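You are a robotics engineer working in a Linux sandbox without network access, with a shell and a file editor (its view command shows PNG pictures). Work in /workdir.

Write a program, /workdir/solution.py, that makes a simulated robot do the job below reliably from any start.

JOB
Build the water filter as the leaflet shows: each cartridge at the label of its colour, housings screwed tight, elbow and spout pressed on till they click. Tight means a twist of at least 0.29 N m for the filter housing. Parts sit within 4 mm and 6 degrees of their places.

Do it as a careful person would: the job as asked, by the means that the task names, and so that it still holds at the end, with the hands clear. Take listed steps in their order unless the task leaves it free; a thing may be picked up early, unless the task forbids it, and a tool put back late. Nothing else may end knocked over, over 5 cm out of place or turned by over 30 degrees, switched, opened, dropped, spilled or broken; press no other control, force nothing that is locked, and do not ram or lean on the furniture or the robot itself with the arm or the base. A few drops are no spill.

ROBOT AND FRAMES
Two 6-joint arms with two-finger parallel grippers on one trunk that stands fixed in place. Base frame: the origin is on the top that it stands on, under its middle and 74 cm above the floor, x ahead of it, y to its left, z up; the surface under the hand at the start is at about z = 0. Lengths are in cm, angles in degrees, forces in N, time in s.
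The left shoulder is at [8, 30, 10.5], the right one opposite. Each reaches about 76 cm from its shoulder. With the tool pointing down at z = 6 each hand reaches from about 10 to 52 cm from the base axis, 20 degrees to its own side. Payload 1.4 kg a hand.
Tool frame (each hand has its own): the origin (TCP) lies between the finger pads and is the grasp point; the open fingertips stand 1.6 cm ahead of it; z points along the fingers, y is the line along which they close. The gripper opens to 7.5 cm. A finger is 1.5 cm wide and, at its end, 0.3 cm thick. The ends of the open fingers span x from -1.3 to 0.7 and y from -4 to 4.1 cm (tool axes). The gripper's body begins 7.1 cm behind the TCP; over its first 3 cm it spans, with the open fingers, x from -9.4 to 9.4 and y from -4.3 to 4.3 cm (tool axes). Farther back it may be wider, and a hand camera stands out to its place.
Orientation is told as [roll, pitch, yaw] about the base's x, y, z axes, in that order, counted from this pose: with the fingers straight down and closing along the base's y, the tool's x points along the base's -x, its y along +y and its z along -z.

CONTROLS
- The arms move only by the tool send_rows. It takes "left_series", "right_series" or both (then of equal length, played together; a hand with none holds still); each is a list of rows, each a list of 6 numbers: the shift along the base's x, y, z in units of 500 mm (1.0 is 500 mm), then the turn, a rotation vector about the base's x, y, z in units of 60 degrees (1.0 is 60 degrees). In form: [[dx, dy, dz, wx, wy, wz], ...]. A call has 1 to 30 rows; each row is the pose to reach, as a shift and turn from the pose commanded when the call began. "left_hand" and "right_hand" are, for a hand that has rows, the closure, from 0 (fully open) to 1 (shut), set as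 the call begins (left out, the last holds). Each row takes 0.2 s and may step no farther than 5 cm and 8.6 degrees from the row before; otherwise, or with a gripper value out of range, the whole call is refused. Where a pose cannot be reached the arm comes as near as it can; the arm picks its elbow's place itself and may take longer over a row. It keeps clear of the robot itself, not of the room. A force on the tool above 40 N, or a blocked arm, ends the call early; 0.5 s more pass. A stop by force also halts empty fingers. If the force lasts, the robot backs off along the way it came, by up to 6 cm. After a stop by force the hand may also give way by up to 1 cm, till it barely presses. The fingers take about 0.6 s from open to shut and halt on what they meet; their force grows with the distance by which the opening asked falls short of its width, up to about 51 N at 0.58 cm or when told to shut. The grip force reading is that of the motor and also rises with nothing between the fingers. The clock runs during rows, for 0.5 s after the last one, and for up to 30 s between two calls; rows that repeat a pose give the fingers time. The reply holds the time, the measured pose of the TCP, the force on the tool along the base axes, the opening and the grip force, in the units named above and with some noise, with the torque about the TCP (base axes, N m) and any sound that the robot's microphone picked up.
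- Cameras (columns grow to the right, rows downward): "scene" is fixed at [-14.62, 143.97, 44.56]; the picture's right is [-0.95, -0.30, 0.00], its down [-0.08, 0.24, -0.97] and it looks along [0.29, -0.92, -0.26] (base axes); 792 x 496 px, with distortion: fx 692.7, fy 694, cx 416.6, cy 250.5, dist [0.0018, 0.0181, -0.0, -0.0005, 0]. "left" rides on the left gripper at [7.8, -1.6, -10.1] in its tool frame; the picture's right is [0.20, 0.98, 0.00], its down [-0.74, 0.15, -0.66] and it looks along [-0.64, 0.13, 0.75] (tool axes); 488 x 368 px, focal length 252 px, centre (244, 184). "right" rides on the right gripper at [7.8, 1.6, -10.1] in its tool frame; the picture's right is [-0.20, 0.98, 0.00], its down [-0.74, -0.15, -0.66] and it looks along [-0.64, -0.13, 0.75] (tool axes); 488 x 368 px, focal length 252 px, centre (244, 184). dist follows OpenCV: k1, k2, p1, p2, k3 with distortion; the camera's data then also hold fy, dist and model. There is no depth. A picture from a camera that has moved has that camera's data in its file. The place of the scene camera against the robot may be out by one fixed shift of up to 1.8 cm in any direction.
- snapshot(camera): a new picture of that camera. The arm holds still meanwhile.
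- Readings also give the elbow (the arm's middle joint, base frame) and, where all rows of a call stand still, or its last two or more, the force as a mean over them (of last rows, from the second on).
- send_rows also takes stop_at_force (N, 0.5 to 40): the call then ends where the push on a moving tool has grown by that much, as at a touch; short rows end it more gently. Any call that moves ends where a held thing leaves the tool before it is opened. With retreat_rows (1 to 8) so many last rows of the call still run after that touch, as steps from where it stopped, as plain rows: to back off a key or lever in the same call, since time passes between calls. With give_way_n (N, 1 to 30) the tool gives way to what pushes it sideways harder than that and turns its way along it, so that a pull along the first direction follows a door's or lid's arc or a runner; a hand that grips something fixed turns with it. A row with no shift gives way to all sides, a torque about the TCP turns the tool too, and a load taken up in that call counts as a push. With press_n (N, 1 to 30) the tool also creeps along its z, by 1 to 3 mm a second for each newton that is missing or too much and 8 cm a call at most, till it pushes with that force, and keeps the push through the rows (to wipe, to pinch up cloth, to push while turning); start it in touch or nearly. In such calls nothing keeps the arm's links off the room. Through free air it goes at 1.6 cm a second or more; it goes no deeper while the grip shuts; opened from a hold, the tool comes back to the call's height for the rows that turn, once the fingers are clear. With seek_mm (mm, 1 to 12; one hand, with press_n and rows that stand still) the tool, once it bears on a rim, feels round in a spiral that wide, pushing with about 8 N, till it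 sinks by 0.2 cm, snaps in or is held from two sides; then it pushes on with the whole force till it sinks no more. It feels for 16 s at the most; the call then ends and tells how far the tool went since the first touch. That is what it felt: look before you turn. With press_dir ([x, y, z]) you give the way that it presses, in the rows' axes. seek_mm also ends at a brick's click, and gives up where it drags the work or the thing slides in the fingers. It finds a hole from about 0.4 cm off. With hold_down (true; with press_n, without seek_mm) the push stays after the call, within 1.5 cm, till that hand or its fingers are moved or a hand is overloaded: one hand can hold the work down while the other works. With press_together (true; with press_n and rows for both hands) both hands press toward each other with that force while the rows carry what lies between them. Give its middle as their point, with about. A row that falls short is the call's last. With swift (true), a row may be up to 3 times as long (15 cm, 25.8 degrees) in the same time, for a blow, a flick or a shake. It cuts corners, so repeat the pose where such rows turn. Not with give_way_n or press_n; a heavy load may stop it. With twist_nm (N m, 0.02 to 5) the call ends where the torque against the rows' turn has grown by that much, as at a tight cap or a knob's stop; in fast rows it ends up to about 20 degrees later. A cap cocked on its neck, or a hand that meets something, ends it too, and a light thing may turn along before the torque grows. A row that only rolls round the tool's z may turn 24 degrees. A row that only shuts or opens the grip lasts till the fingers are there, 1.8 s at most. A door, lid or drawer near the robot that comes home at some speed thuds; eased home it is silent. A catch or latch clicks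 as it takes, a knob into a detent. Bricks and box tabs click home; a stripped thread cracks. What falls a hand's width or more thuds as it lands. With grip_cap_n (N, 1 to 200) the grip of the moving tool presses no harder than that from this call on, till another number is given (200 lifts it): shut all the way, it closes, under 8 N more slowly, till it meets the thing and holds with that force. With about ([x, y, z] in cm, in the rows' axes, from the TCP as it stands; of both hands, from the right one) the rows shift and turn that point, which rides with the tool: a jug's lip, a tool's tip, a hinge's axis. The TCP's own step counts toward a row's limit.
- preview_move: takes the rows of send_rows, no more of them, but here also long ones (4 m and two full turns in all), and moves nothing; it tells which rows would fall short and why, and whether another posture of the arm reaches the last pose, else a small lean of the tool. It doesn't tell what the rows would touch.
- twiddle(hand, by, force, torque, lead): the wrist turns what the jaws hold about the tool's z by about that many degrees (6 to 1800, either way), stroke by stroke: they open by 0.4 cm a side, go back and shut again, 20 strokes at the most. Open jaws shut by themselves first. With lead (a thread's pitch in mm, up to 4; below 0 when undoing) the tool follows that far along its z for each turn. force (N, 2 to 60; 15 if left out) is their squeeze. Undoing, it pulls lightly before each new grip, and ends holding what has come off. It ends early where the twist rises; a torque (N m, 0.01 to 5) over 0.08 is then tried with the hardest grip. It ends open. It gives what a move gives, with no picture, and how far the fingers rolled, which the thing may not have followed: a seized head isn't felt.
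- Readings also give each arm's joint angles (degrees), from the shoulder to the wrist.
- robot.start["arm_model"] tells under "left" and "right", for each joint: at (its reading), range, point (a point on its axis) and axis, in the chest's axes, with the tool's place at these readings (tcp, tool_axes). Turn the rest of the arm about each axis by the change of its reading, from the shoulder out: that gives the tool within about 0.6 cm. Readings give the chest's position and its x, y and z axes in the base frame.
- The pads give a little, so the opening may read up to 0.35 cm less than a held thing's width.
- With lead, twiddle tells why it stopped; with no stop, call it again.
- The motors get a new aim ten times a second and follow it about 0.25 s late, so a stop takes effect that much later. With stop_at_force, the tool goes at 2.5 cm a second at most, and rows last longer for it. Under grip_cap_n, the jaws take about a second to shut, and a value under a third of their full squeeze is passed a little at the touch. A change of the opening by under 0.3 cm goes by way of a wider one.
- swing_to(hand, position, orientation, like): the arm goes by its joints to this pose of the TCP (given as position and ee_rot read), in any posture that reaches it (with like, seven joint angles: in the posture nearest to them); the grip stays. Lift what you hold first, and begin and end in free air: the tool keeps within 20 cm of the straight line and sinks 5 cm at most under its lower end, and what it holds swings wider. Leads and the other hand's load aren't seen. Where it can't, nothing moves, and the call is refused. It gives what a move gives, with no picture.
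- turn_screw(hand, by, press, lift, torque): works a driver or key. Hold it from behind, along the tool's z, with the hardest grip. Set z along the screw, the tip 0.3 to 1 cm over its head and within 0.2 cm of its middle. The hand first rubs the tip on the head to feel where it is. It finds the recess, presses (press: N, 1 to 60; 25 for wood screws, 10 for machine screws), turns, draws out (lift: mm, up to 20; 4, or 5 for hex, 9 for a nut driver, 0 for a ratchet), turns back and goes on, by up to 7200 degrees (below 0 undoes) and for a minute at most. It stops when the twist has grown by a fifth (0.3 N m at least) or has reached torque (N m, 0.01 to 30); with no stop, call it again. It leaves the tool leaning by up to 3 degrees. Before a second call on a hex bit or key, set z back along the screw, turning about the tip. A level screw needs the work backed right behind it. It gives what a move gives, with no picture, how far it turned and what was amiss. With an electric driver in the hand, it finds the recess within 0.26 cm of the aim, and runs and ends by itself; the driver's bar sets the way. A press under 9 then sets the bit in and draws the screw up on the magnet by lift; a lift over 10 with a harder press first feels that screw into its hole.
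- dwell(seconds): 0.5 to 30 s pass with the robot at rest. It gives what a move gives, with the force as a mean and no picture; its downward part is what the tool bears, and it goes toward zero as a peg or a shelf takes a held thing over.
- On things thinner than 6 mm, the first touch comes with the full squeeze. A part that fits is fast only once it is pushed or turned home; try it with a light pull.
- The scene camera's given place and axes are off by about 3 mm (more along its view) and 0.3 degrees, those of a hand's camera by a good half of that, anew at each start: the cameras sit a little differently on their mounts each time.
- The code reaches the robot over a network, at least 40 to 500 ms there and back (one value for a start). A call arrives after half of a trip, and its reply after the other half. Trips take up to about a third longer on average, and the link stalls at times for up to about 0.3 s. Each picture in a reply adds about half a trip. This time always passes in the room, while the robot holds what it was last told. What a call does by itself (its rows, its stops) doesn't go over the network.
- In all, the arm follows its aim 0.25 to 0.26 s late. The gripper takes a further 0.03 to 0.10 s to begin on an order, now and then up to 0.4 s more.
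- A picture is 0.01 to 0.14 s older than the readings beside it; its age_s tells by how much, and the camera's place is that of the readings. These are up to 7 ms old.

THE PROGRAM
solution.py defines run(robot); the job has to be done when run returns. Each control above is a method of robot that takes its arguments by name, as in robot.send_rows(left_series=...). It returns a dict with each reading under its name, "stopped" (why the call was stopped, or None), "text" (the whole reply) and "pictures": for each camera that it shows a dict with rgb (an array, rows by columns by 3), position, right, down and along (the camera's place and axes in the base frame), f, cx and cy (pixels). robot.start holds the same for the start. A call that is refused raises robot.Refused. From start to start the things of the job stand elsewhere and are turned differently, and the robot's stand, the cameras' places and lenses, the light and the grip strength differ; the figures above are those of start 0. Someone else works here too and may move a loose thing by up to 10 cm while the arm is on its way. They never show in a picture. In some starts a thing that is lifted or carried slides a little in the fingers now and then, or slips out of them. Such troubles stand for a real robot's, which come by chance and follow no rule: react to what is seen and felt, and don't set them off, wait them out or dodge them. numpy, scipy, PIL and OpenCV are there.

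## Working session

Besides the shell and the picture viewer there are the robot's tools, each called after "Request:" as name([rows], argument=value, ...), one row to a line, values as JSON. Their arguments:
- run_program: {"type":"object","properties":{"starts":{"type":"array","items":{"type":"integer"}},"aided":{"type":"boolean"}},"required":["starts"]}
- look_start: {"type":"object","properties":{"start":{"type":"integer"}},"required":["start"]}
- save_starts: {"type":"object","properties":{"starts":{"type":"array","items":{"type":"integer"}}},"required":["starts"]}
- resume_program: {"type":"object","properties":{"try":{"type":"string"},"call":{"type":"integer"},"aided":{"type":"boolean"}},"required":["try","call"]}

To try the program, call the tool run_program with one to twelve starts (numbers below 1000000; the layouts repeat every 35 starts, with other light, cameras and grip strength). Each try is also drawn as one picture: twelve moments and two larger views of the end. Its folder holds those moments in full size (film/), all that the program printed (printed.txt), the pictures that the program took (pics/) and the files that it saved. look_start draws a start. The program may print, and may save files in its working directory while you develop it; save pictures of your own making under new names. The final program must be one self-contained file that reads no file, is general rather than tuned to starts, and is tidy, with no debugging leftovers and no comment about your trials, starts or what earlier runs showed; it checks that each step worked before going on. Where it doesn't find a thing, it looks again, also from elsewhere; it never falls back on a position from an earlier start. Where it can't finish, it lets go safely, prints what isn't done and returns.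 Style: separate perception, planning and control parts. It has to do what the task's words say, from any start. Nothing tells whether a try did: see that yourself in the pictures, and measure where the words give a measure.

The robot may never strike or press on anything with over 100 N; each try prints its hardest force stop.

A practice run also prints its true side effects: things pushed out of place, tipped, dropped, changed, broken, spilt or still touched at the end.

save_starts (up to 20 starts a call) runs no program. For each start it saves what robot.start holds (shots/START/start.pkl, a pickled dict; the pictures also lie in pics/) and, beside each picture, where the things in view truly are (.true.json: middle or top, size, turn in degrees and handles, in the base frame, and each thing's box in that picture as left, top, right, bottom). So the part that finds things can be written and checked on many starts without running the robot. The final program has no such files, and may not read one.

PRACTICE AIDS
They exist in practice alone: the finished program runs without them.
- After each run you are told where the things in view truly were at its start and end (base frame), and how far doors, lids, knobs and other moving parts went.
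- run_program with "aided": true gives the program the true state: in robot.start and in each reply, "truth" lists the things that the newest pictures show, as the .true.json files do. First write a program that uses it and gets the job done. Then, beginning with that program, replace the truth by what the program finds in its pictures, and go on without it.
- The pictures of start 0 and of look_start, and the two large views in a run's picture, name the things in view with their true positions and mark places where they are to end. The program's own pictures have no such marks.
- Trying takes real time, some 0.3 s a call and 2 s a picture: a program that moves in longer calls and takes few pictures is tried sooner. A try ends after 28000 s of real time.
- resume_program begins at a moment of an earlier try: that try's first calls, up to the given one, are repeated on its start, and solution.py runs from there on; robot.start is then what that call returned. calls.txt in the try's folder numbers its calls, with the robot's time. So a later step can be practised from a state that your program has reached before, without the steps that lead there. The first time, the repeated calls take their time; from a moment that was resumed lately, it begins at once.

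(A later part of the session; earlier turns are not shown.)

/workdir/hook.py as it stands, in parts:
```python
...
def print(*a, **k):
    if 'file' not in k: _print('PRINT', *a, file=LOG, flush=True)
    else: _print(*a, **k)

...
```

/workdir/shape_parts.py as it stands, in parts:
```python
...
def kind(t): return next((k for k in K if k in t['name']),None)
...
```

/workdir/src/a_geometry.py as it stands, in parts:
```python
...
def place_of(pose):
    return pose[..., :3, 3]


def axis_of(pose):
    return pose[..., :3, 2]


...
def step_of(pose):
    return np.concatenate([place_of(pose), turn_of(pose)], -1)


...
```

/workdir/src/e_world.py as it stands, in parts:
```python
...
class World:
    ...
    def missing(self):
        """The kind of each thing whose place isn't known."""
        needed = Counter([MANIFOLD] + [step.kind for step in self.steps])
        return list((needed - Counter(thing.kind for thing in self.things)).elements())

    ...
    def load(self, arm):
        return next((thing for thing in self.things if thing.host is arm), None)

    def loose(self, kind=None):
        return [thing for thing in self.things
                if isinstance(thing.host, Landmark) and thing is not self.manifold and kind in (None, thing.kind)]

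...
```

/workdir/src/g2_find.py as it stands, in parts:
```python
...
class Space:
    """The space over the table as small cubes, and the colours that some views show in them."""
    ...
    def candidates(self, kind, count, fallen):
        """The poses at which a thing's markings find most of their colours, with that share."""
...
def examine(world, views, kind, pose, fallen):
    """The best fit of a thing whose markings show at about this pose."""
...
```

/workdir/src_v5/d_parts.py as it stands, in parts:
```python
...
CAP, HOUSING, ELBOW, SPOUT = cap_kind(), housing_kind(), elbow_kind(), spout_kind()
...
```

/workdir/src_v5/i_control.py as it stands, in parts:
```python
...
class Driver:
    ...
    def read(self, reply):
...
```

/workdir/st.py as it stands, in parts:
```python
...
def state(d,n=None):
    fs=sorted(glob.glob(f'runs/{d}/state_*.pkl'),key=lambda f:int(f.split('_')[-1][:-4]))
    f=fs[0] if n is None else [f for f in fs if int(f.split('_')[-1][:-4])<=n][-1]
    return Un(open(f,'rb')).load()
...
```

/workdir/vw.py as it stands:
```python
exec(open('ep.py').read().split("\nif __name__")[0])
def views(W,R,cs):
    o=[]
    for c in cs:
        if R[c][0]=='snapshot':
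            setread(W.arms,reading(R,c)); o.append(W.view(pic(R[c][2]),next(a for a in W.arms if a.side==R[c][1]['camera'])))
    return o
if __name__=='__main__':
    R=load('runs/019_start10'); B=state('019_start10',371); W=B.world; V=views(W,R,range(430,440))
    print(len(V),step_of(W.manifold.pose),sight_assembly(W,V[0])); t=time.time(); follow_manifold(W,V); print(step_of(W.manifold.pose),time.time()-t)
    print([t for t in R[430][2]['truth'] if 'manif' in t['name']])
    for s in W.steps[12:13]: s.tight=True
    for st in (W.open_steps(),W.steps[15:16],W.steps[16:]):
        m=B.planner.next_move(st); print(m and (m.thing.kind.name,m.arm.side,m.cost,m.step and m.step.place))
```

```bash
cd /workdir && cat src/e_world.py
```

```text
from d_parts import *
# ======================================================================================
# Perception 3: what is known of the workplace
# ======================================================================================


TALLEST = 14.5  # no loose thing stands higher


class Setback(Exception):
    """Something didn't go as planned."""


@dataclass(eq=False)
class Thing:
    """A thing and what it rests on: a landmark of its own, the manifold or an arm."""
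    kind: Kind
    host: object
    seat: np.ndarray = field(default_factory=lambda: np.eye(4))

    @property
    def pose(self):
        return self.host.pose @ self.seat

    @property
    def middle(self):
        return place_of(self.pose @ shift(Z * self.kind.height / 2))

    def solids(self):
        pose = self.pose
        return [solid.moved(pose) for solid in self.kind.solids]

    def rest_on(self, host, pose):
        self.host, self.seat = host, inverse(host.pose) @ pose


def leash(kind, pose, spread):
    """A tether that also keeps a round thing from spinning, which no picture would show."""
    return tether(pose, spread) + np.diag([0, 0, 0, 0, 0, 100.0 * kind.round])


def adrift(kind, pose):
    """A landmark for a thing of which it isn't known what it rests on."""
    return Landmark(pose, pose, leash(kind, pose, [2, 2, 0.4, 8, 8, 20]))


class World:
    def __init__(self, arms):
        self.arms = arms
        self.atlas = Atlas(arms)
        self.board = None
        self.easel = None
        self.manifold = None
        self.things = []
        self.uncharted = [block([-200, -200, 0], [200, 200, TALLEST])]  # where things may stand unseen
        self.as_laid_out = True  # no part can have fallen yet
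        self.lost_at = None
        self.glimpsed_at = None  # where a missing thing has shown, but not well enough
        self.casts = {}  # the board's hue in each hand's camera
        self.stages = leaflet()
        self.steps = [step for stage in self.stages for step in stage]

    def open_steps(self):
        """What is left of the first stage that isn't done."""
        left = ([step for step in stage if not step.done] for stage in self.stages)
        return next(filter(None, left), [])

    def missing(self):
        """The kind of each thing whose place isn't known."""
        needed = Counter([MANIFOLD] + [step.kind for step in self.steps])
        return list((needed - Counter(thing.kind for thing in self.things)).elements())

    def lose(self, thing):
        self.things.remove(thing)
        self.lost_at = thing.middle
        self.uncharted = [post(14, 0, min(thing.kind.height + 2, TALLEST)).moved(shift(thing.middle * [1, 1, 0]))]

    def load(self, arm):
        return next((thing for thing in self.things if thing.host is arm), None)

    def loose(self, kind=None):
        return [thing for thing in self.things
                if isinstance(thing.host, Landmark) and thing is not self.manifold and kind in (None, thing.kind)]

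    def fixtures(self):
        """The robot's stand, and what lies round the board: the walls, the table's edges and the leaflet."""
        room = [block([37.5, -200, 0], [80, 200, 200]), block([-200, -100, 0], [200, -58.5, 200]),
                block([-200, 60, 0], [200, 200, 5])]
        easels = [self.easel.pose] if self.easel else self.board.pose @ shift(grid([18.5], (-7, 7), [0]))
        return ([solid.moved(self.board.pose) for solid in room] + stand_solids(self.arms)
                + [solid.moved(pose) for solid in EASEL.solids for pose in easels])

    def furniture(self):
        known = self.board.solids() + self.fixtures() if self.board else stand_solids(self.arms)
        return [block([-200, -200, -20], [200, 200, 0])] + known + self.uncharted

    def floor(self, points):
        """The height of the table, the board or one of its rests under each point."""
        heights = np.zeros(points.shape[:-1])
        for solid, top in zip(self.board.solids(), [BOARD_TOP] + 6 * [REST_TOP]):
            heights[solid.distance(points * [1, 1, 0]) < 0] = top
        return heights

    def over_manifold(self, points):
        """Which points lie on or above the manifold's top face."""
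        return self.manifold.solids()[0].distance(points * [1, 1, 0] + Z * (self.manifold.pose[2, 3] - 1.5)) < 0

    def rests(self, kind, pose, doubt=0.4):
        """How a part that stands at about this pose may rest: on the board, leaning on its edge, or on the table."""
        below = place_of(pose) * [1, 1, 0] - 50 * Z
        beyond, *probes = self.board.solids()[0].distance(below + 0.01 * np.array([0 * Z, X, Y, Z]))
        upright = shift(place_of(pose) * [1, 1, 0]) @ swing(axis_of(pose), Z) @ turn(turn_of(pose))
        poses = []
        if beyond < doubt:
            heights = self.floor(below + lathe([(0.3, 0), (kind.radius / 2, 0)])).reshape(2, -1).clip(BOARD_TOP)
            poses += [shift(Z * height) @ upright for height in sorted({heights[0].min(), heights.max()})]
        if -doubt < beyond < kind.radius + doubt:
            sine = min(BOARD_TOP / (kind.radius + np.clip(beyond, 0, kind.radius)), 0.5)
            lean = turn(np.cross(Z, unit(probes - beyond)), np.degrees(np.arcsin(sine)))
            poses.append(shift(Z * kind.radius * sine) @ about(place_of(upright), lean) @ upright)
        return poses + [upright] * int(beyond > kind.radius - doubt)

    def landmark(self, kind, pose):
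        """A landmark for a thing seen at this pose. Where the ground tells its height and tilt, they are kept to."""
        if kind is MANIFOLD or kind.may_lie and lying(pose):
            up, feet, rise = Z, grid((-16, 16), (-5, 5), [0]), MANIFOLD_DEPTH
            if lying(pose):
                up, feet, rise = axis_of(pose) * [1, 1, 0], np.arange(-0.5, kind.height + 1)[:, None] * Z, kind.radius
            level = about(place_of(pose), swing(axis_of(pose), up)) @ pose
            heights = self.floor(carry(level, feet))
            level[2, 3] = heights[0] + rise
            rests = [] if np.ptp(heights) else [level]
        else:
            rests = self.rests(kind, pose)
        rest = min(rests, default=None,
                   key=lambda rest: angle_between(axis_of(rest), axis_of(pose)) + 3 * abs(rest[2, 3] - pose[2, 3]))
        if rest is None or pose[2, 3] > rest[2, 3] + 1.0 or angle_between(axis_of(rest), axis_of(pose)) > 12:
            return adrift(kind, pose)
        height, tilt = (0.2, 4) if len(rests) > 1 else (0.1, 1.5) if 0.6 < rest[2, 2] < 0.999 else (0.04, 0.3)
        return Landmark(pose, rest, leash(kind, rest, [2, 2, height, tilt, tilt, 20]))

    def view(self, picture, arm=None):
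        """The view of a picture just taken, with what the robot hides in it."""
        view = View(picture, arm)
        others = [other for other in self.arms if other is not arm]
        solids = stand_solids(self.arms) + [solid for other in others for solid in other.solids(other.joints)]
        view.blocked = view.cover([solid.cloud() for solid in solids + (arm.solids(arm.joints)[:1] if arm else [])])
        view.blocked |= view.cover([piece for each in self.arms for piece in each.gripper()], 5)
        return view

    def hidden_by_load(self, view):
        load = self.load(view.arm)
        tool = view.arm.tool(view.joints)
        return view.cover([solid.moved(tool @ load.seat).cloud() for solid in load.kind.solids] if load else [], 3)

    def hidden(self, view, target):
        """The mask of what other things may hide of the target."""
        def covers(thing):
            if target in (self.manifold, self.board) or thing.host is view.arm:
                return True
            if thing is self.manifold and (target.host is view.arm or self.over_manifold(target.middle)):
                return False
            offset = thing.middle - target.middle
            if norm(offset[:2]) < 1.5:
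                outer = thing.kind is HOUSING or target.kind is not HOUSING and offset[2] > 0
                return outer and target.host is not view.arm
            nearer = norm((thing.middle - view.eye)[:2]) < norm((target.middle - view.eye)[:2])
            return nearer and 2 * offset[2] + thing.kind.height + target.kind.height > 0

        mask = view.cover([solid.cloud() for thing in self.things if thing is not target and covers(thing)
                           for solid in thing.solids()], 3)
        if target.kind is SEAL:
            tops = [carry(self.manifold.pose, circle(2.38, BOSS_TOP, (x, 0))) for x in BOSSES]
            pieces = [solid.cloud() for solid in target.solids()]
            above = [piece for piece in pieces if carry(inverse(self.manifold.pose), piece)[:, 2].max() > BOSS_TOP]
            if len(above) < len(pieces):
                mask |= view.cover(tops) > view.cover(above, 5)
        return mask
```

```bash
cd /workdir && cat > a1.py <<'E'
exec(open('vw.py').read().split("\nif __name__")[0])
R=load('runs/021_start82'); B=state('021_start82',519); W=B.world
print([k.name for k in W.missing()])
for t in W.loose(): print(t.kind.name,t.middle)
seen={}
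for c in range(470,560):
    if R[c][0]=='snapshot':
        for t in R[c][2]['truth']:
            if 'cap' in t['name'] and t['centre'][2]<5: print(c,R[c][1],t['centre'],t['tilt'],t.get('box'))
E
python a1.py; cat cp.py
```

```text
[]
housing [ 48.35 -48.99   6.4 ]
housing [ 25.91 -53.48   6.42]
housing [ 30.51 -43.42   6.4 ]
spout [ 47.14 -28.52   7.13]
elbow [48.31 -0.84  2.4 ]
cap [ 25.55 -38.37   1.15]
472 {'camera': 'right'} [24.3, -30.3, 1.6] 0 None
472 {'camera': 'right'} [25.4, -9.8, 1.6] 0 None
475 {'camera': 'right'} [24.3, -30.3, 1.6] 0 None
475 {'camera': 'right'} [25.4, -9.8, 1.6] 0 None
477 {'camera': 'right'} [25.4, -38.5, 1.6] 0 None
477 {'camera': 'right'} [25.4, -9.8, 1.6] 0 None
481 {'camera': 'right'} [25.4, -38.5, 1.6] 0 None
481 {'camera': 'right'} [25.4, -9.8, 1.6] 0 None
483 {'camera': 'right'} [25.4, -38.5, 1.6] 0 None
483 {'camera': 'right'} [25.4, -9.8, 1.6] 0 None
485 {'camera': 'right'} [25.4, -38.5, 1.6] 0 None
485 {'camera': 'right'} [25.4, -9.8, 1.6] 0 None
487 {'camera': 'right'} [25.4, -38.5, 1.6] 0 None
487 {'camera': 'right'} [25.4, -9.8, 1.6] 0 None
489 {'camera': 'right'} [25.4, -38.5, 1.6] 0 None
489 {'camera': 'right'} [25.4, -9.8, 1.6] 0 None
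496 {'camera': 'right'} [25.4, -38.5, 1.6] 0 None
496 {'camera': 'right'} [25.4, -9.7, 4.1] 0 None
498 {'camera': 'right'} [25.4, -38.5, 1.6] 0 None
500 {'camera': 'right'} [25.4, -38.5, 1.6] 0 None
502 {'camera': 'right'} [25.4, -38.5, 1.6] 0 None
507 {'camera': 'right'} [25.4, -38.5, 1.6] 0 None
512 {'camera': 'right'} [25.4, -38.5, 1.6] 0 None
519 {'camera': 'right'} [25.4, -38.5, 1.6] 0 None
522 {'camera': 'left'} [25.4, -38.5, 1.6] 0 None
524 {'camera': 'left'} [25.4, -38.5, 1.6] 0 None
526 {'camera': 'left'} [25.4, -38.5, 1.6] 0 None
528 {'camera': 'left'} [25.4, -38.5, 1.6] 0 None
531 {'camera': 'right'} [25.4, -38.5, 1.6] 0 None
533 {'camera': 'right'} [25.4, -38.5, 1.6] 0 None
535 {'camera': 'right'} [25.4, -38.5, 1.6] 0 None
537 {'camera': 'right'} [25.4, -38.5, 1.6] 0 None
540 {'camera': 'left'} [25.4, -38.5, 1.6] 0 None
542 {'camera': 'left'} [25.4, -38.5, 1.6] 0 None
544 {'camera': 'left'} [25.4, -38.5, 1.6] 0 None
546 {'camera': 'left'} [25.4, -38.5, 1.6] 0 None
549 {'camera': 'right'} [25.4, -38.5, 1.6] 0 None
551 {'camera': 'right'} [25.4, -38.5, 1.6] 0 None
554 {'camera': 'right'} [25.4, -38.5, 1.6] 0 None
556 {'camera': 'right'} [25.4, -38.5, 1.6] 0 None
559 {'camera': 'left'} [25.4, -38.5, 1.6] 0 None
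"""cp.py cols scale run:call[:o] ... : montage of hand pictures (upright)"""
import sys,cv2; from rep import load; from mont import mont
C={}; ims=[]
for a in sys.argv[3:]:
    d,c,*o=a.split(':'); d=d or last; last=d
    if o: ims.append(cv2.resize(cv2.imread(f'runs/{d}/ov/{int(c):04d}.jpg')[...,::-1],None,fx=float(sys.argv[2])/2,fy=float(sys.argv[2])/2,interpolation=cv2.INTER_AREA)); continue
    if d not in C: C={d:load('runs/'+d)}
    ims.append(cv2.resize(cv2.imdecode(list(C[d][int(c)][2]['pictures'].values())[0]['rgb'],1)[::-1,::-1],None,fx=float(sys.argv[2]),fy=float(sys.argv[2]),interpolation=cv2.INTER_CUBIC))
mont(ims,'v/a.png',int(sys.argv[1]))
```

```bash
cd /workdir && cat > a1.py <<'E'
exec(open('vw.py').read().split("\nif __name__")[0])
R=load('runs/021_start82'); 
for n in (519,594,631):
    B=state('021_start82',n); W=B.world
    for t in W.loose(CAP): print(t.kind.name,t.middle, step_of(t.pose), axis_of(t.pose))
B=state('021_start82',479); W=B.world
V=views(W,R,range(480,486))
sp=Space(W,V)
for fallen in (False,True):
    for col,pose in sorted(sp.candidates(CAP,3,fallen),key=lambda p:-p[0])[:3]:
        f=examine(W,V,CAP,pose,fallen)
        print(fallen,round(col,2),place_of(pose),'->',place_of(f.pose),axis_of(f.pose),round(f.support,2),round(f.count),f.witnesses)
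E
python a1.py; cat src/d_parts.py
```

```text
cap [ 25.55 -38.37   1.15] [  25.57  -38.39    2.05   -0.   -178.68   -1.51] [-0.02  0.02 -1.  ]
cap [ 25.57 -38.4    1.19] [  25.57  -38.39    2.09    0.01 -179.86    0.4 ] [-0. -0. -1.]
cap [ 25.58 -38.4    1.18] [ 25.58 -38.4    2.08  -0.01 180.    -0.49] [ 0.   -0.01 -1.  ]
False 0.67 [ 25.   -38.42   0.7 ] -> [ 25.55 -38.37   0.74] [ 0. -0.  1.] 0.93 71 3
False 0.19 [ 29.   -38.42   0.7 ] -> [ 25.75 -38.29   0.73] [0. 0. 1.] 0.29 22 2
False 0.16 [ 26.5  -34.92   0.7 ] -> [ 25.33 -37.41   0.71] [-0.  0.  1.] 0.1 8 0
True 0.68 [ 25.   -38.42   2.5 ] -> [ 25.55 -38.38   2.05] [-0.03  0.02 -1.  ] 0.94 72 3
True 0.54 [ 25.5  -39.92   4.72] -> [ 25.43 -38.51   1.1 ] [0.12 0.3  0.94] 0.79 58 3
True 0.35 [ 22.09 -35.92   4.5 ] -> [ 25.41 -38.51   1.1 ] [0.13 0.29 0.95] 0.78 58 3
from c2_atlas import *
# ======================================================================================
# The things of the job. A part's frame lies in the middle of its foot, with z up its axis.
# ======================================================================================


@dataclass(eq=False)
class Kind:
    name: str
    radius: float
    height: float
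    contours: list
    solids: list
    round: bool = True
    may_lie: bool = False
    clarity: float = 1.0  # the share of its contours that shows at best
    squeezed: float = 1.0  # the least share of its width that it keeps between the fingers
    play: tuple = (0.3, 0.25, 0.08, 1.0, 2.0, 3.0)  # by how much it may shift and turn there from picture to picture

    def held_contours(self, opening):
        """Between the fingers a soft part is squeezed, and a white one lies in their shade."""
        if not self.round:
            return [replace(contour, contrast=None) for contour in self.contours]
        share = np.clip((opening + 0.12) / (2 * self.radius), self.squeezed, 1)
        return self.contours if share == 1 else [Squeezed(c, share, c.contrast) for c in self.contours]


BOARD_TOP, REST_TOP = 0.7, 1.42
SEAL_RESTS, WASHER_RESTS = grid((-10.0, -0.5, 9.0), [23.5]), grid([9.5], (-7.5, 0.0, 7.5))
BOSSES, BOSS_TOP, SPIGOT_TOP = (-8.4, 0.0, 8.4), 1.72, 3.65
INLET, OUTLET, PORT_TOP, STEM_TOP = -14.3, 14.3, 0.22, 1.9
MANIFOLD_DEPTH = 3.2
LABELS = [grid((x - 3.37, x + 3.37), (-4.68, -3.32), [0.02]) for x in BOSSES]


def board_kind():
    """The drying board with its rests for seals and washers; its frame lies on the table under its middle."""
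    corners = rounded_rectangle(15.5, 41.0, 2.0, BOARD_TOP)
    order = cv2.convexHull(corners[:, :2].astype(np.float32), returnPoints=False)[:, 0]
    solids = [block([-15.5, -41, -100], [15.5, 41, BOARD_TOP], 2.0)]
    for rests, half in ((SEAL_RESTS, 3.4), (WASHER_RESTS, 1.8)):
        solids += [block([x - half, y - 0.6, -2], [x + half, y + 0.6, REST_TOP]) for x, y in rests]
    border = Border(polyline(corners[np.append(order, order[0])], 0.7), BLUER, 0.3)
    return Kind("board", 41.0, BOARD_TOP, [border], solids, round=False)


def easel_kind():
    """The leaflet on its stand; its frame lies in the middle of the card's lower edge."""
    lean = turn(Y, 29)
    card = Silhouette(carry(lean, grid([0], np.linspace(-21, 21, 15), np.linspace(0.2, 30, 11))), LIGHTER)
    solids = [block([-0.7, -21.5, 0], [2, 21.5, 31]).moved(lean), block([4, -21.5, 0], [20, 21.5, 6])]
    return Kind("easel", 21.0, 27.0, [card], solids, round=False)


def manifold_kind():
    """Its frame lies in the middle of its top face; x runs from IN to OUT, and the labels lie toward -y."""
    body = []
    for inset, z in ((0.27, 0), (0.08, -0.08), (0, -0.27), (0, -2.8)):
        body += [rounded_rectangle(16.5 - inset, 5.2 - inset, 1.8 - inset, z),
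                 grid(np.linspace(-14, 14, 15), (inset - 5.2, 5.2 - inset), [z])]
    bosses = [lathe([(2.38, 0), (2.38, 1.57), (2.23, BOSS_TOP)], (x, 0)) for x in BOSSES]
    pegs = [lathe([(0.535, BOSS_TOP), (0.535, 3.41), (0.33, 3.62)], (x, 0)) for x in BOSSES]
    pegs += [lathe([(0.455, PORT_TOP), (0.455, 1.74), (0.335, 1.89)], (x, 0)) for x in (INLET, OUTLET)]
    ports = [lathe([(1.2, 0), (1.2, PORT_TOP)], (x, 0)) for x in (INLET, OUTLET)]
    upright = tuple(bosses + pegs)
    contours = [Silhouette(np.vstack(body), LIGHTER, 0.5, upright)]
    contours += [Silhouette(c, DARKER, 1.0, tuple(u for u in upright if u is not c)) for c in bosses + ports]
    contours += [Silhouette(c, contrast, 1.0, upright) for c, contrast in zip(LABELS, (YELLOWER, DARKER, YELLOWER))]
    contours += [Silhouette(c, None, 0.4) for c in pegs]
    solids = [block([-16.5, -5.2, -MANIFOLD_DEPTH], [16.5, 5.2, 0], 1.8)]
    solids += [post(2.38, 0, BOSS_TOP, x) for x in BOSSES] + [post(0.54, 0, SPIGOT_TOP, x) for x in BOSSES]
    solids += [post(0.46, 0, STEM_TOP, x) for x in (INLET, OUTLET)]
    return Kind("manifold", 17.0, SPIGOT_TOP, contours, solids, round=False)


def seal_kind():
    ring = circle(2.7, 0.25, count=10)
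    return Kind("seal", 2.9, 0.5, [Tube(circle(2.645, 0.25), 0.26, DARKER)],
                [rod(a, b, 0.3) for a, b in zip(ring, np.roll(ring, 1, 0))], squeezed=0.5)


def washer_kind():
    contours = [Silhouette(lathe([(1.26, 0), (1.39, 0.13), (1.39, 0.33), (1.26, 0.46)]), REDDER),
                Rim(0.62, 0.43, (-1, 0), (1, 0), REDDER, 0.3)]
    return Kind("washer", 1.4, 0.45, contours, [post(1.4, 0, 0.45)])


def cartridge_kind(colour, contrast):
    contours = [Silhouette(lathe([(1.84, 0), (1.9, 0.06), (1.9, 7.94), (1.84, 8)]))]
    for end, out in ((0.0, -1), (8.0, 1)):
        contours += [Rim(1.9, end - 0.74 * out, (0, out), (1, 0), contrast),
                     Rim(1.84, end, (1, 0), (0, out), contrast, 0.5), Rim(0.64, end, (1, 0), (0, out), DARKER, 0.3)]
    return Kind(f"{colour} cartridge", 1.9, 8.0, contours, [post(1.9, 0, 8)], may_lie=True)


def cap_kind():
    return Kind("cap", 2.3, 1.8, [Silhouette(lathe([(2.275, 0.04), (2.275, 1.24), (1.85, 1.72)]), GREENER)],
                [post(2.3, 0, 1.8)])


def housing_kind():
    """It is clear, so its blue foot and ribs show from inside as well."""
    ribs, outside, inside = (lathe([(2.85, 8.8), (2.85, 10.7)]),), 0.5 * BLUER + 0.15 * DARKER, 0.7 * (BLUER + DARKER)
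    contours = [Tube(polyline([1.6 * Z, 8.6 * Z], 0.35), 2.85, None, 0.5),
                Rim(2.78, 0.08, (1, -1), (1, 0), outside), Rim(2.78, 1.32, (0, 1), (1, 0), outside),
                Rim(2.78, 8.74, (0, -1), (1, 0), outside), Rim(2.78, 10.62, (0, 1), (1, 0), outside),
                Rim(2.77, -0.1, (-1, -1), (-1, 0), inside, 0.4, ribs),
                Rim(2.77, 1.38, (1, 1), (-1, 0), inside, 0.5, ribs), Rim(2.76, 10.61, (1, 1), (-1, 0.3), inside, 0.4)]
    return Kind("housing", 2.85, 11.4, contours, [post(2.85, 0, 11.4)], may_lie=True, clarity=0.75)


def elbow_kind():
    """Its side port points along -x."""
    sideways = shift([0, 0, 2.35]) @ turn(Y, -90)
    flange, body = lathe([(1.17, 0), (1.17, 0.5)]), lathe([(0.96, 0.5), (0.96, 3.0), (0.6, 3.38)])
    port = carry(sideways, lathe([(0.77, 0.5), (0.77, 2.05)]))
    collet = carry(sideways, lathe([(0.61, 2.05), (0.61, 2.31)]))
    contours = [Rim(1.17, 0.5, (1, -1), (0.2, 1), LIGHTER, 0.5, (body, port, collet)),
                Rim(1.14, 0.05, (1, -1), (1, 0), None, 0.4, (port, collet)),
                Silhouette(body, LIGHTER, 1.0, (flange, port, collet)),
                Silhouette(port, LIGHTER, 1.0, (flange, body, collet)),
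                Placed(Rim(0.61, 2.31, (1, 0), (-1, 0.4)), sideways, BLUER, 0.4),
                Placed(Rim(0.63, 2.05, (1, -1), (1, 0.4)), sideways, BLUER, 0.25),
                Placed(Rim(0.61, 2.31, (0, 1), (0.5, -1)), sideways, BLUER, 0.2, (body, port))]
    solids = [post(1.15, 0, 3.4), rod([0, 0, 2.35], [-2.3, 0, 2.35], 0.8)]
    return Kind("elbow", 1.2, 3.4, contours, solids, round=False, play=(0.3, 0.25, 0.08, 1.0, 2.0, 0.2))


def spout_kind():
    """Its neck bends toward -y."""
    neck = np.insert([(0, 4.2), (0, 9.45), (-0.43, 10.82), (-1.42, 11.84), (-2.8, 12.14), (-4.27, 12.0),
                      (-5.44, 10.97), (-5.62, 9.45), (-5.8, 8.3)], 0, 0, 1)
    flange, hub = lathe([(1.91, 0), (1.91, 0.08), (1.25, 0.9)]), lathe([(1.25, 0.9), (1.25, 2.75), (0.62, 3.62)])
    contours = [Tube(polyline(neck, 0.4), 0.36), Silhouette(flange, LIGHTER, 1.0, (hub,)),
                Silhouette(hub, None, 0.5, (flange, lathe([(0.4, 3), (0.4, 10)])))]
    bones = np.vstack([[0, 0, 3], neck[1::2], [0, -5.8, 7.7]])
    solids = [post(1.9, 0, 0.9), post(1.3, 0, 3.6)] + [rod(a, b, 0.7) for a, b in itertools.pairwise(bones)]
    return Kind("spout", 1.9, 12.7, contours, solids, round=False, clarity=0.9, play=(0.4, 0.25, 0.02, 1.0, 3.0, 0.2))


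BOARD, EASEL, MANIFOLD, SEAL, WASHER = board_kind(), easel_kind(), manifold_kind(), seal_kind(), washer_kind()
CAP, HOUSING, ELBOW, SPOUT = cap_kind(), housing_kind(), elbow_kind(), spout_kind()
RINGS = (SEAL, WASHER)
CARTRIDGES = (cartridge_kind("cream", YELLOWER), cartridge_kind("black", DARKER), cartridge_kind("orange", YELLOWER))


THREAD_PITCH, TIGHT_FOOT = 0.25, 0.5


@dataclass(eq=False)
class Step:
    """A part's seat on the manifold, how far above it the part begins to slide on, and how far the step has got."""
    kind: Kind
    place: str
    seat: np.ndarray
    entry: float
    part: object = None
    clicked: bool = False
    tight: bool = False

    @property
    def done(self):
        return self.part is not None and (self.tight or self.kind is not HOUSING)


def leaflet():
    """The stages of the leaflet in their order, each a list of steps that may be taken in any order."""
    def row(kinds, foot, top):
        return [Step(kind, f"station {i + 1}", shift([x, 0, foot]), top - foot)
                for i, (kind, x) in enumerate(zip(kinds, BOSSES))]

    return [row(3 * [SEAL], 0.0, BOSS_TOP), row(3 * [WASHER], 1.78, SPIGOT_TOP), row(CARTRIDGES, 2.26, SPIGOT_TOP),
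            row(3 * [CAP], 9.5, 10.3), row(3 * [HOUSING], 1.15, 11.3),
            [Step(ELBOW, "IN", shift([INLET, 0, 0.3]), STEM_TOP - 0.3)],
            [Step(SPOUT, "OUT", shift([OUTLET, 0, 0.3]), STEM_TOP - 0.3)]]
```

```bash
cd /workdir && grep -n "INJ\|PRINT" runs/021_start87/log.txt | head -20; grep -n "INJ\|PRINT" runs/021_start100/log.txt | head; cat inject.py
```

```text
1:INJECT 4
277:PRINT Trying again: INJECTED drop washer.
517:PRINT Trying again: INJECTED drop cap.
589:PRINT Trying again: INJECTED drop spout.
967:PRINT Trying again: the cap doesn't go on.
971:PRINT Trying again: a pose is out of reach.
975:PRINT Trying again: a pose is out of reach.
1356:PRINT Trying again: the cap doesn't go on.
1805:PRINT Trying again: the cap doesn't go on.
2181:PRINT Trying again: the cap doesn't go on.
1:INJECT 11
427:PRINT Trying again: the cap isn't where it was.
459:PRINT Trying again: INJECTED drop cap.
586:PRINT Trying again: no way is found to mount the cap.
609:PRINT Trying again: no way is found to mount the cap.
632:PRINT Trying again: no way is found to mount the cap.
656:PRINT Trying again: no way is found to mount the cap.
678:PRINT Trying again: no way is found to mount the cap.
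700:PRINT Trying again: no way is found to mount the cap.
701:PRINT SKIPPED cap
WALL = 85; MOST_SETBACKS = 40
for IDX in range(99):
    try: os.mkdir(f'/tmp/inj/{IDX}'); break
    except FileExistsError: pass
    except OSError: IDX = os.getpid(); break
RNG = np.random.default_rng(IDX + SEED)
DROPS = [[WASHER, CAP, ELBOW, SPOUT], [CARTRIDGES[IDX % 3], CAP, SPOUT], [SEAL, HOUSING, ELBOW], [CAP, HOUSING, ELBOW, SPOUT]][IDX % 4]
SHOVE = [[SEAL, WASHER][IDX // 4 % 2]] if IDX % 4 in (1, 2) else []
log('INJECT', IDX)
_Dev = Dev
class Dev(_Dev):
    stuck = (None, 0)
    def go(self, arm, joints, opening=None):
        m = self.move
        if m and m.thing.host is arm and m.thing.kind in DROPS and norm(place_of(arm.tool(joints) - arm.pose)) > 6 and RNG.uniform() * len(self.world.open_steps()) < 1 + 9 * (m.thing.kind in CARTRIDGES):
            DROPS.remove(m.thing.kind)
            way = polyline(self.planner.route(arm, joints, arm.opening), 1.0); k = int(len(way) * RNG.uniform(.25, .9))
            self.driver.travel(arm, way[:k]); self.driver.follow(arm, way[k:k + 6], m.grasp.opening); self.driver.stay(arm, 0.0, rows=8, grip_cap_n=200)
            raise Setback(f'INJECTED drop {m.thing.kind.name}')
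        _Dev.go(self, arm, joints, opening)
    def mount(self, m, view):
        if m.thing.kind in SHOVE:
            SHOVE.clear(); W = self.world; a = RNG.uniform(0, 6.3); P = shift(RNG.uniform(3, 9) * np.array([np.cos(a), np.sin(a), 0])) @ W.manifold.pose @ turn(Z, RNG.uniform(-15, 15))
            m.target = P @ inverse(W.manifold.pose) @ m.target; W.manifold.rest_on(W.landmark(MANIFOLD, P), P); print('INJECTED wrong manifold belief')
        _Dev.mount(self, m, view)
    def advance(self, steps):
        key = sum(s.part is not None for s in self.world.steps)
        self.stuck = (key, self.stuck[1] + 1 if key == self.stuck[0] else 0)
        if self.stuck[1] > 5:
            s = steps[0]; print('SKIPPED', s.kind.name); s.part = Thing(s.kind, self.world.manifold, s.seat.copy()); s.tight = True; self.world.things.append(s.part); s.part.fake = True
            return
        _Dev.advance(self, steps)
_gone = is_gone
def is_gone(world, views, thing): return not hasattr(thing, 'fake') and _gone(world, views, thing)
```

```bash
cd /workdir && cat src/c_vision.py
```

```text
from b_arm import *
# ======================================================================================
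# Perception 1: pictures, and the fitting of a body's contours to them
# ======================================================================================


class View:
    """A picture with the model of its camera; a hand's picture keeps the arm's readings."""

    def __init__(self, picture, arm=None):
        self.rgb = cv2.GaussianBlur(np.asarray(picture["rgb"], np.float32), (0, 0), 0.6)
        self.focal = np.array([picture["f"], picture.get("fy", picture["f"])])
        self.centre = np.array([picture["cx"], picture["cy"]]) - 0.5
        self.lens = picture.get("dist")
        self.size = np.array(self.rgb.shape[1::-1])
        self.pose = frame(picture["right"], picture["down"], picture["along"], picture["position"])
        self.blocked = np.zeros(self.rgb.shape[:2], np.uint8)
        self.arm = arm
        self.joints = arm and arm.joints
        self.refresh()

    def refresh(self):
        """Take on what is now known of the arm's errors."""
        if self.arm:
            self.pose = self.arm.tool(self.joints) @ self.arm.mount

    @cached_property
    def smooth(self):
        return cv2.GaussianBlur(self.rgb, (0, 0), 2)

    @property
    def eye(self):
        return place_of(self.pose)

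    def depth(self, points):
        return (points - self.eye) @ axis_of(self.pose)

    def project(self, points):
        """The pixels of points given in the base frame."""
        local = (points - self.eye) @ self.pose[:3, :3]
        flat = np.clip(local[..., :2] / np.maximum(local[..., 2:], 0.05), -40, 40)
        if self.lens is not None:
            square = np.minimum(np.sum(flat ** 2, -1, keepdims=True), 1.5)
            k1, k2, p1, p2, k3 = self.lens
            flat = (flat * (1 + square * (k1 + square * (k2 + square * k3)))
                    + 2 * flat * (flat @ [p2, p1])[..., None] + square * [p2, p1])
        return flat * self.focal + self.centre

    def cover(self, clouds, margin=0):
        """The mask of what convex clouds of points (base frame) cover, grown by a margin in pixels."""
        mask = np.zeros(self.rgb.shape[:2], np.uint8)
        for cloud in clouds:
            cloud = cloud[self.depth(cloud) > 0.5]
            if len(cloud) > 2:
                hull = cv2.convexHull(np.round(self.project(cloud)).astype(np.int32))
                cv2.fillConvexPoly(mask, hull, 1)
                if margin:
                    cv2.polylines(mask, [hull], True, 1, 2 * margin)
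        return mask

    def shows(self, pixels, hidden=None):
        """Which pixels lie in the picture, clear of the robot and of a mask."""
        inside = np.all((pixels > 2) & (pixels < self.size - 3), -1)
        return inside & (pick(self.blocked if hidden is None else self.blocked | hidden, pixels) == 0)


def pick(image, pixels):
    """The values of the nearest pixels."""
    columns = np.clip(np.round(pixels[..., 0]), 0, image.shape[1] - 1).astype(int)
    rows = np.clip(np.round(pixels[..., 1]), 0, image.shape[0] - 1).astype(int)
    return image[rows, columns]


# What a surface has more of than its surroundings, as weights of red, green and blue.
LIGHTER = np.array([0.2, 0.3, 0.5])
DARKER = np.array([-0.4, -0.4, -0.2])
REDDER = np.array([0.7, -0.7, 0.0])
GREENER = np.array([-0.8, 1.1, -0.3])
BLUER = np.array([-0.8, -0.2, 1.0])
YELLOWER = np.array([0.7, 0.3, -1.0])


@dataclass
class Silhouette:
    """The outline of a convex cloud of points. Without a contrast, any change of colour counts."""
    cloud: np.ndarray
    contrast: np.ndarray = None
    weight: float = 1.0
    behind: tuple = ()

    def sample(self, view, pose):
        """Points on the contour (body frame) and their outward normals in the picture."""
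        cloud = self.cloud[view.depth(carry(pose, self.cloud)) > 2.0]
        if len(cloud) < 3:
            return np.zeros((0, 3)), np.zeros((0, 2))
        pixels = view.project(carry(pose, cloud))
        order = cv2.convexHull(pixels.astype(np.float32), returnPoints=False)[:, 0]
        order = np.append(order, order[0])
        sides = np.diff(pixels[order], axis=0)
        length = np.append(0, np.cumsum(np.minimum(norm(sides), 200.0)))
        count = int(np.clip(length[-1] / 4, 32, 400))
        along = np.interp((np.arange(count) + 0.5) / count * length[-1], length, np.arange(len(order)))
        index = np.minimum(along.astype(int), len(sides) - 1)
        points = cloud[order[index]] + (along - index)[:, None] * (cloud[order[index + 1]] - cloud[order[index]])
        return points, unit(sides[index, ::-1] * [1, -1])


@dataclass
class Border:
    """The border of a flat face, running anticlockwise as seen from above."""
    line: np.ndarray
    contrast: np.ndarray = None
    weight: float = 1.0
    behind: tuple = ()

    def sample(self, view, pose):
        pixels = view.project(carry(pose, self.line))
        ahead = view.depth(carry(pose, self.line)) > 3.0
        return self.line[ahead], unit(np.gradient(pixels, axis=0)[ahead, ::-1] * [-1, 1])


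@dataclass
class Tube:
    """Both outlines of a round tube along a curve."""
    curve: np.ndarray
    radius: float
    contrast: np.ndarray = None
    weight: float = 1.0
    behind: tuple = ()

    def sample(self, view, pose):
        sight = self.curve - carry(inverse(pose), [view.eye])
        out = self.radius * unit(np.cross(np.gradient(self.curve, axis=0), sight))
        middles, points = np.vstack([self.curve, self.curve]), np.vstack([self.curve + out, self.curve - out])
        return points, unit(view.project(carry(pose, points)) - view.project(carry(pose, middles)))


@dataclass
class Squeezed:
    """The contour of a soft body that is pressed to a share of its width along y."""
    contour: Tube
    share: float
    contrast: np.ndarray = None
    weight: float = 1.0
    behind: tuple = ()

    def sample(self, view, pose):
        points, out = self.contour.sample(view, pose * [1, self.share, 1, 1])
        points = points * [1, self.share, 1]
        normals = unit(np.gradient(view.project(carry(pose, points)), axis=0)[:, ::-1] * [1, -1])
        return points, normals * np.sign(np.sum(normals * out, 1))[:, None]


@dataclass
class Placed:
    """A contour that is given in a frame of its own."""
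    contour: object
    place: np.ndarray
    contrast: np.ndarray = None
    weight: float = 1.0
    behind: tuple = ()

    def sample(self, view, pose):
        points, normals = self.contour.sample(view, pose @ self.place)
        return carry(self.place, points), normals


@dataclass
class Rim:
    """A circle on a round body where the colour changes, as far as its surface faces the camera."""
    radius: float
    height: float
    out: tuple
    facing: tuple
    contrast: np.ndarray = None
    weight: float = 1.0
    behind: tuple = ()

    def sample(self, view, pose):
        """'out' (away from the coloured side) and 'facing' are given as (radial, axial) directions."""
        points, radial = circle(self.radius, self.height), circle(1.0, 0.0)
        sight = unit(carry(inverse(pose), [view.eye]) - points)
        seen = np.sum(sight * unit(self.facing[0] * radial + self.facing[1] * Z), 1) > 0.15
        pixels = view.project(carry(pose, points))
        normals = unit((np.roll(pixels, -1, 0) - np.roll(pixels, 1, 0))[:, ::-1] * [1, -1])
        out = view.project(carry(pose, points + 0.1 * (self.out[0] * radial + self.out[1] * Z))) - pixels
        return points[seen], (normals * np.sign(np.sum(normals * out, 1))[:, None])[seen]


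@dataclass
class Trace:
    """The visible contour points of a body in one view, and the edges found for them."""
    points: np.ndarray
    normals: np.ndarray
    contrasts: np.ndarray
    weights: np.ndarray
    edges: np.ndarray = None
    strengths: np.ndarray = None
    glare: np.ndarray = None  # where the picture is too bright to show an edge

    def gaps(self, view, pose):
        """How far, in pixels, each contour point lies outside its edge."""
        return np.sum((view.project(carry(pose, self.points)) - self.edges) * self.normals, -1)


def trace(view, contours, pose, hidden=None, whole=False):
    """The contours as far as they show; 'whole' keeps what is masked or outside the picture, too."""
    columns = []
    for contour in contours:
        points, normals = contour.sample(view, pose)
        pixels = view.project(carry(pose, points))
        seen = view.shows(pixels, hidden) | whole
        if contour.behind and seen.any():
            seen &= pick(view.cover([carry(pose, cloud) for cloud in contour.behind], 1), pixels) == 0
        contrast = np.zeros(3) if contour.contrast is None else contour.contrast
        columns.append((points[seen], normals[seen], np.tile(contrast, (seen.sum(), 1)),
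                        np.full(seen.sum(), contour.weight)))
    return Trace(*map(np.concatenate, zip(*columns)))


def edge_response(change, contrasts):
    """How much a change of colour from outside to inside looks like the expected edge."""
    signed = np.sum(change * contrasts, -1)
    return np.where(contrasts.any(-1), np.maximum(signed, 0), 0.6 * norm(change))


def find_edges(view, outline, pose, reach):
    """Look along each normal, up to 'reach' pixels, for the best edge."""
    offsets = np.arange(-reach - 2, reach + 2.1, 0.5)
    pixels = view.project(carry(pose, outline.points))
    probes = (pixels[:, None] + offsets[:, None] * outline.normals[:, None]).astype(np.float32)
    colours = cv2.remap(view.rgb, probes, None, cv2.INTER_CUBIC, borderMode=cv2.BORDER_REPLICATE)
    response = edge_response(colours[:, :-4] - colours[:, 4:], outline.contrasts[:, None])
    before, middle, after, offsets = response[:, :-2], response[:, 1:-1], response[:, 2:], offsets[3:-3]
    merit = middle / (middle + 25) * np.exp(-0.5 * (offsets / reach) ** 2) * ((middle >= before) & (middle > after))
    best = np.arange(len(pixels)), merit.argmax(1)
    bend = np.maximum(2 * middle[best] - before[best] - after[best], 1e-6)
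    found = offsets[best[1]] + np.clip(0.25 * (after[best] - before[best]) / bend, -0.25, 0.25)
    outline.edges = pixels + found[:, None] * outline.normals
    outline.strengths = np.clip((middle[best] - 3) / 9, 0, 1) * (merit[best] > 0)
    outline.glare = pick(view.rgb, pixels).min(1) > 238


def rank_poses(view, contours, pose, candidates, hidden=None, blur=2.0, whole=False):
    """How well the contours, as seen at 'pose', match the picture's edges at each candidate pose."""
    outline = trace(view, contours, pose, hidden, whole)
    keep = slice(None, None, len(outline.points) // 160 + 1)
    normals, weights = outline.normals[keep], outline.weights[keep]
    smooth = view.smooth if blur == 2 else cv2.GaussianBlur(view.rgb, (0, 0), blur)
    pixels = view.project(carry(candidates, outline.points[keep]))
    change = pick(smooth, pixels - blur * normals) - pick(smooth, pixels + blur * normals)
    response = edge_response(change, outline.contrasts[keep]) * view.shows(pixels, hidden)
    return response / (response + 25) @ weights / max(weights.sum(), 1.0)


@dataclass
class Fit:
    pose: np.ndarray
    support: float  # the share of the visible contour that lies on an edge
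    count: float  # the number of such contour points
    information: np.ndarray  # what the pictures tell of a step of the body, in its own frame
    traces: list

    @property
    def extent(self):
        """The number of contour points in view."""
        return sum(outline.weights.sum() for _, outline in self.traces)

    @property
    def witnesses(self):
        """The number of views that bear the fit out, each by itself."""
        hits = [outline.strengths * (np.abs(outline.gaps(view, self.pose)) < 1.5) for view, outline in self.traces]
        return sum(hit.sum() > 10 and hit.mean() > 0.35 for hit in hits)


EDGE_NOISE = 0.8  # pixels
EDGE_SWELL = 0.4  # blur and shade move all of a body's edges out or in by about so many pixels


def tether(pose, spread):
    """The stiffness that keeps a body within 'spread' of a pose: three shifts and three turns of its parent frame."""
    axes = np.kron(np.eye(2), pose[:3, :3])
    return axes.T @ np.diag(np.asarray(spread, float) ** -2) @ axes


def fit_body(views, contours, pose, stiffness, hidden=None, start=None, reaches=(6, 4, 3, 2, 2)):
    """Move a body, which is tethered to 'pose', till its contours lie on the edges of the views."""
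    hidden = hidden or [None] * len(views)
    probes = nudge(np.vstack([np.zeros(6), 0.01 * np.eye(6)]))
    current = pose if start is None else start
    for reach in reaches:
        traces = [(view, trace(view, contours, current, mask)) for view, mask in zip(views, hidden)]
        traces = [(view, outline) for view, outline in traces if len(outline.points)]
        if not traces:
            return Fit(pose, 0.0, 0.0, np.zeros((6, 6)), [])
        for view, outline in traces:
            find_edges(view, outline, current, reach)
        weights = np.concatenate([outline.weights for _, outline in traces])
        strengths = np.concatenate([outline.strengths for _, outline in traces])
        for scale in (0.6 * reach, 0.35 * reach, 0.25 * reach):
            gaps = np.hstack([outline.gaps(view, current @ probes) for view, outline in traces])
            slopes = (gaps[1:] - gaps[0]) / 0.01
            trust = weights * strengths / (1 + (gaps[0] / max(scale, 0.7)) ** 2) / EDGE_NOISE ** 2
            weighted = (slopes - (slopes @ trust / (trust.sum() + EDGE_SWELL ** -2))[:, None]) * trust
            information = weighted @ slopes.T
            pull = weighted @ gaps[0] + stiffness @ step_of(inverse(pose) @ current)
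            current = current @ nudge(-np.linalg.solve(information + stiffness, pull))
    count = np.sum(weights * strengths * np.exp(-0.5 * gaps[0] ** 2))
    excused = 0.8 * np.concatenate([outline.glare for _, outline in traces]) * (1 - strengths)
    return Fit(current, count / (weights @ (1 - excused)), count, information, traces)
```

```bash
cd /workdir && ./ll 021_start87 517 660 | grep "fit cap\|MOVE" | head -20; ./ll 021_start100 459 480 | grep "s$\|fit"
```

```text
 fit cap sup 0.02 n 2 moved [-0.04 0.11 0. ] turn 0.4 tilt 0.5 err [-0.14 -8.31 -0.1 ] ttilt 0 [13.4,15.2]
 fit cap sup 0.25 n 19 moved [0.19 0.11 0.19] turn 0.2 tilt 0.1 err [-7.41 7.68 12.79] ttilt 180 [0.7,2.5]
MOVE cap right tilt 9 cost 6.0 [ 44.92 -40.21 1.6 ] -> [ 33.4 -13.96 13.35] station 2
#332s fit cap sup 0.85 n 35 moved [ 0.05 -0.14 -0.03] turn 0.0 tilt 0.0 err [-0.03 -0.05 -0.03] ttilt 0 [0.7,2.5]
#334s fit cap sup 0.82 n 44 moved [-0.02 0.05 -0.03] turn 0.1 tilt 0.1 err [-0.05 0.08 -0.05] ttilt 0 [0.7,2.5]
#341s fit cap sup 0.83 n 54 moved [-0.01 -0.03 -0. ] turn 0.1 tilt 0.3 err [0.01 0.12 0.01] ttilt 0 [3.0,4.9]
#343s fit cap sup 0.86 n 56 moved [ 0. 0.01 -0.02] turn 0.9 tilt 1.0 err [-0.08 0.13 -0.09] ttilt 0 [16.2,18.0]
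#345s fit cap sup 0.86 n 56 moved [ 0.02 0. -0.02] turn 0.5 tilt 0.8 err [-0.09 0.15 -0.2 ] ttilt 1 [15.2,17.1]
#347s fit cap sup 0.84 n 55 moved [ 0. -0. -0.] turn 1.3 tilt 1.5 err [-0.04 0.09 -0.23] ttilt 2 [14.5,16.4]
 fit cap sup 0.93 n 49 moved [-0. 0.03 -0. ] turn 0.8 tilt 0.7 err [-0.12 0.13 -0.24] ttilt 0 [13.5,15.3]
MOVE spout right tilt 10 cost 1.9 [ 47.03 -28.77 7.09] -> [16. 8. 0.] None
MOVE cap right tilt -18 cost 5.1 [ 41.19 -29.81 1.62] -> [ 33.38 -22.36 13.4 ] station 3
#380s fit cap sup 0.78 n 40 moved [-0.44 -0.27 0.12] turn 0.0 tilt 0.0 err [-0.25 -0.18 0.14] ttilt 180 [0.7,2.5]
#382s fit cap sup 0.76 n 41 moved [-0.19 -0.05 0.11] turn 0.0 tilt 0.0 err [-0.2 -0.05 0.16] ttilt 180 [0.7,2.5]
#389s fit cap sup 0.78 n 50 moved [ 0.01 -0.07 0.06] turn 1.5 tilt 1.7 err [-0.1 -0.02 0.22] ttilt 180 [3.2,5.0]
#391s fit cap sup 0.88 n 57 moved [0.01 0.02 0.03] turn 0.2 tilt 0.5 err [-0.24 0.02 0.13] ttilt 178 [19.1,21.1]
#393s fit cap sup 0.87 n 57 moved [0.01 0.01 0.03] turn 0.3 tilt 0.3 err [-0.15 -0.18 0.19] ttilt 178 [16.0,18.0]
#395s fit cap sup 0.88 n 57 moved [0. 0.01 0.02] turn 0.2 tilt 0.2 err [-0.21 -0.19 0.21] ttilt 178 [14.9,16.9]
#397s fit cap sup 0.91 n 59 moved [0.01 0.01 0.01] turn 0.5 tilt 0.5 err [-0.1 -0.23 0.25] ttilt 178 [14.4,16.3]
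#401s fit cap sup 0.89 n 58 moved [-0.02 -0.04 0.02] turn 0.9 tilt 1.1 err [-0.2 -0.08 0.22] ttilt 178 [14.5,16.5]
#284s
#286s
#288s fit manifold sup 0.92 n 431 moved [ 0. -0.03 0.04] turn 0.3 tilt 0.1 err [ 0.03 -0.06 0.08] ttilt 0 [0.7,7.5]
 fit cap sup 0.05 n 4 moved [-0.09 -0.04 -0.22] turn 0.4 tilt 0.5 err [14.78 3.1 13.22] ttilt 0 [0.0,1.8]
 fit cap sup 0.31 n 28 moved [0.11 0.16 0.22] turn 2.2 tilt 2.0 err [12.69 5.74 13.64] ttilt 180 [0.0,1.8]
#290s fit cap sup 0.97 n 38 moved [ 0.1 -0.17 0.06] turn 0.1 tilt 0.1 err [ 0.13 -0.24 0.07] ttilt 0 [0.0,1.8]
#292s fit cap sup 0.96 n 49 moved [-0.1 -0.03 0.03] turn 0.2 tilt 0.2 err [-0.04 -0.12 0.05] ttilt 0 [0.0,1.8]
```

```bash
cd /workdir && python cp.py 2 1.5 021_start87:334 :382 :380 :389
```

```text
(no output)
```

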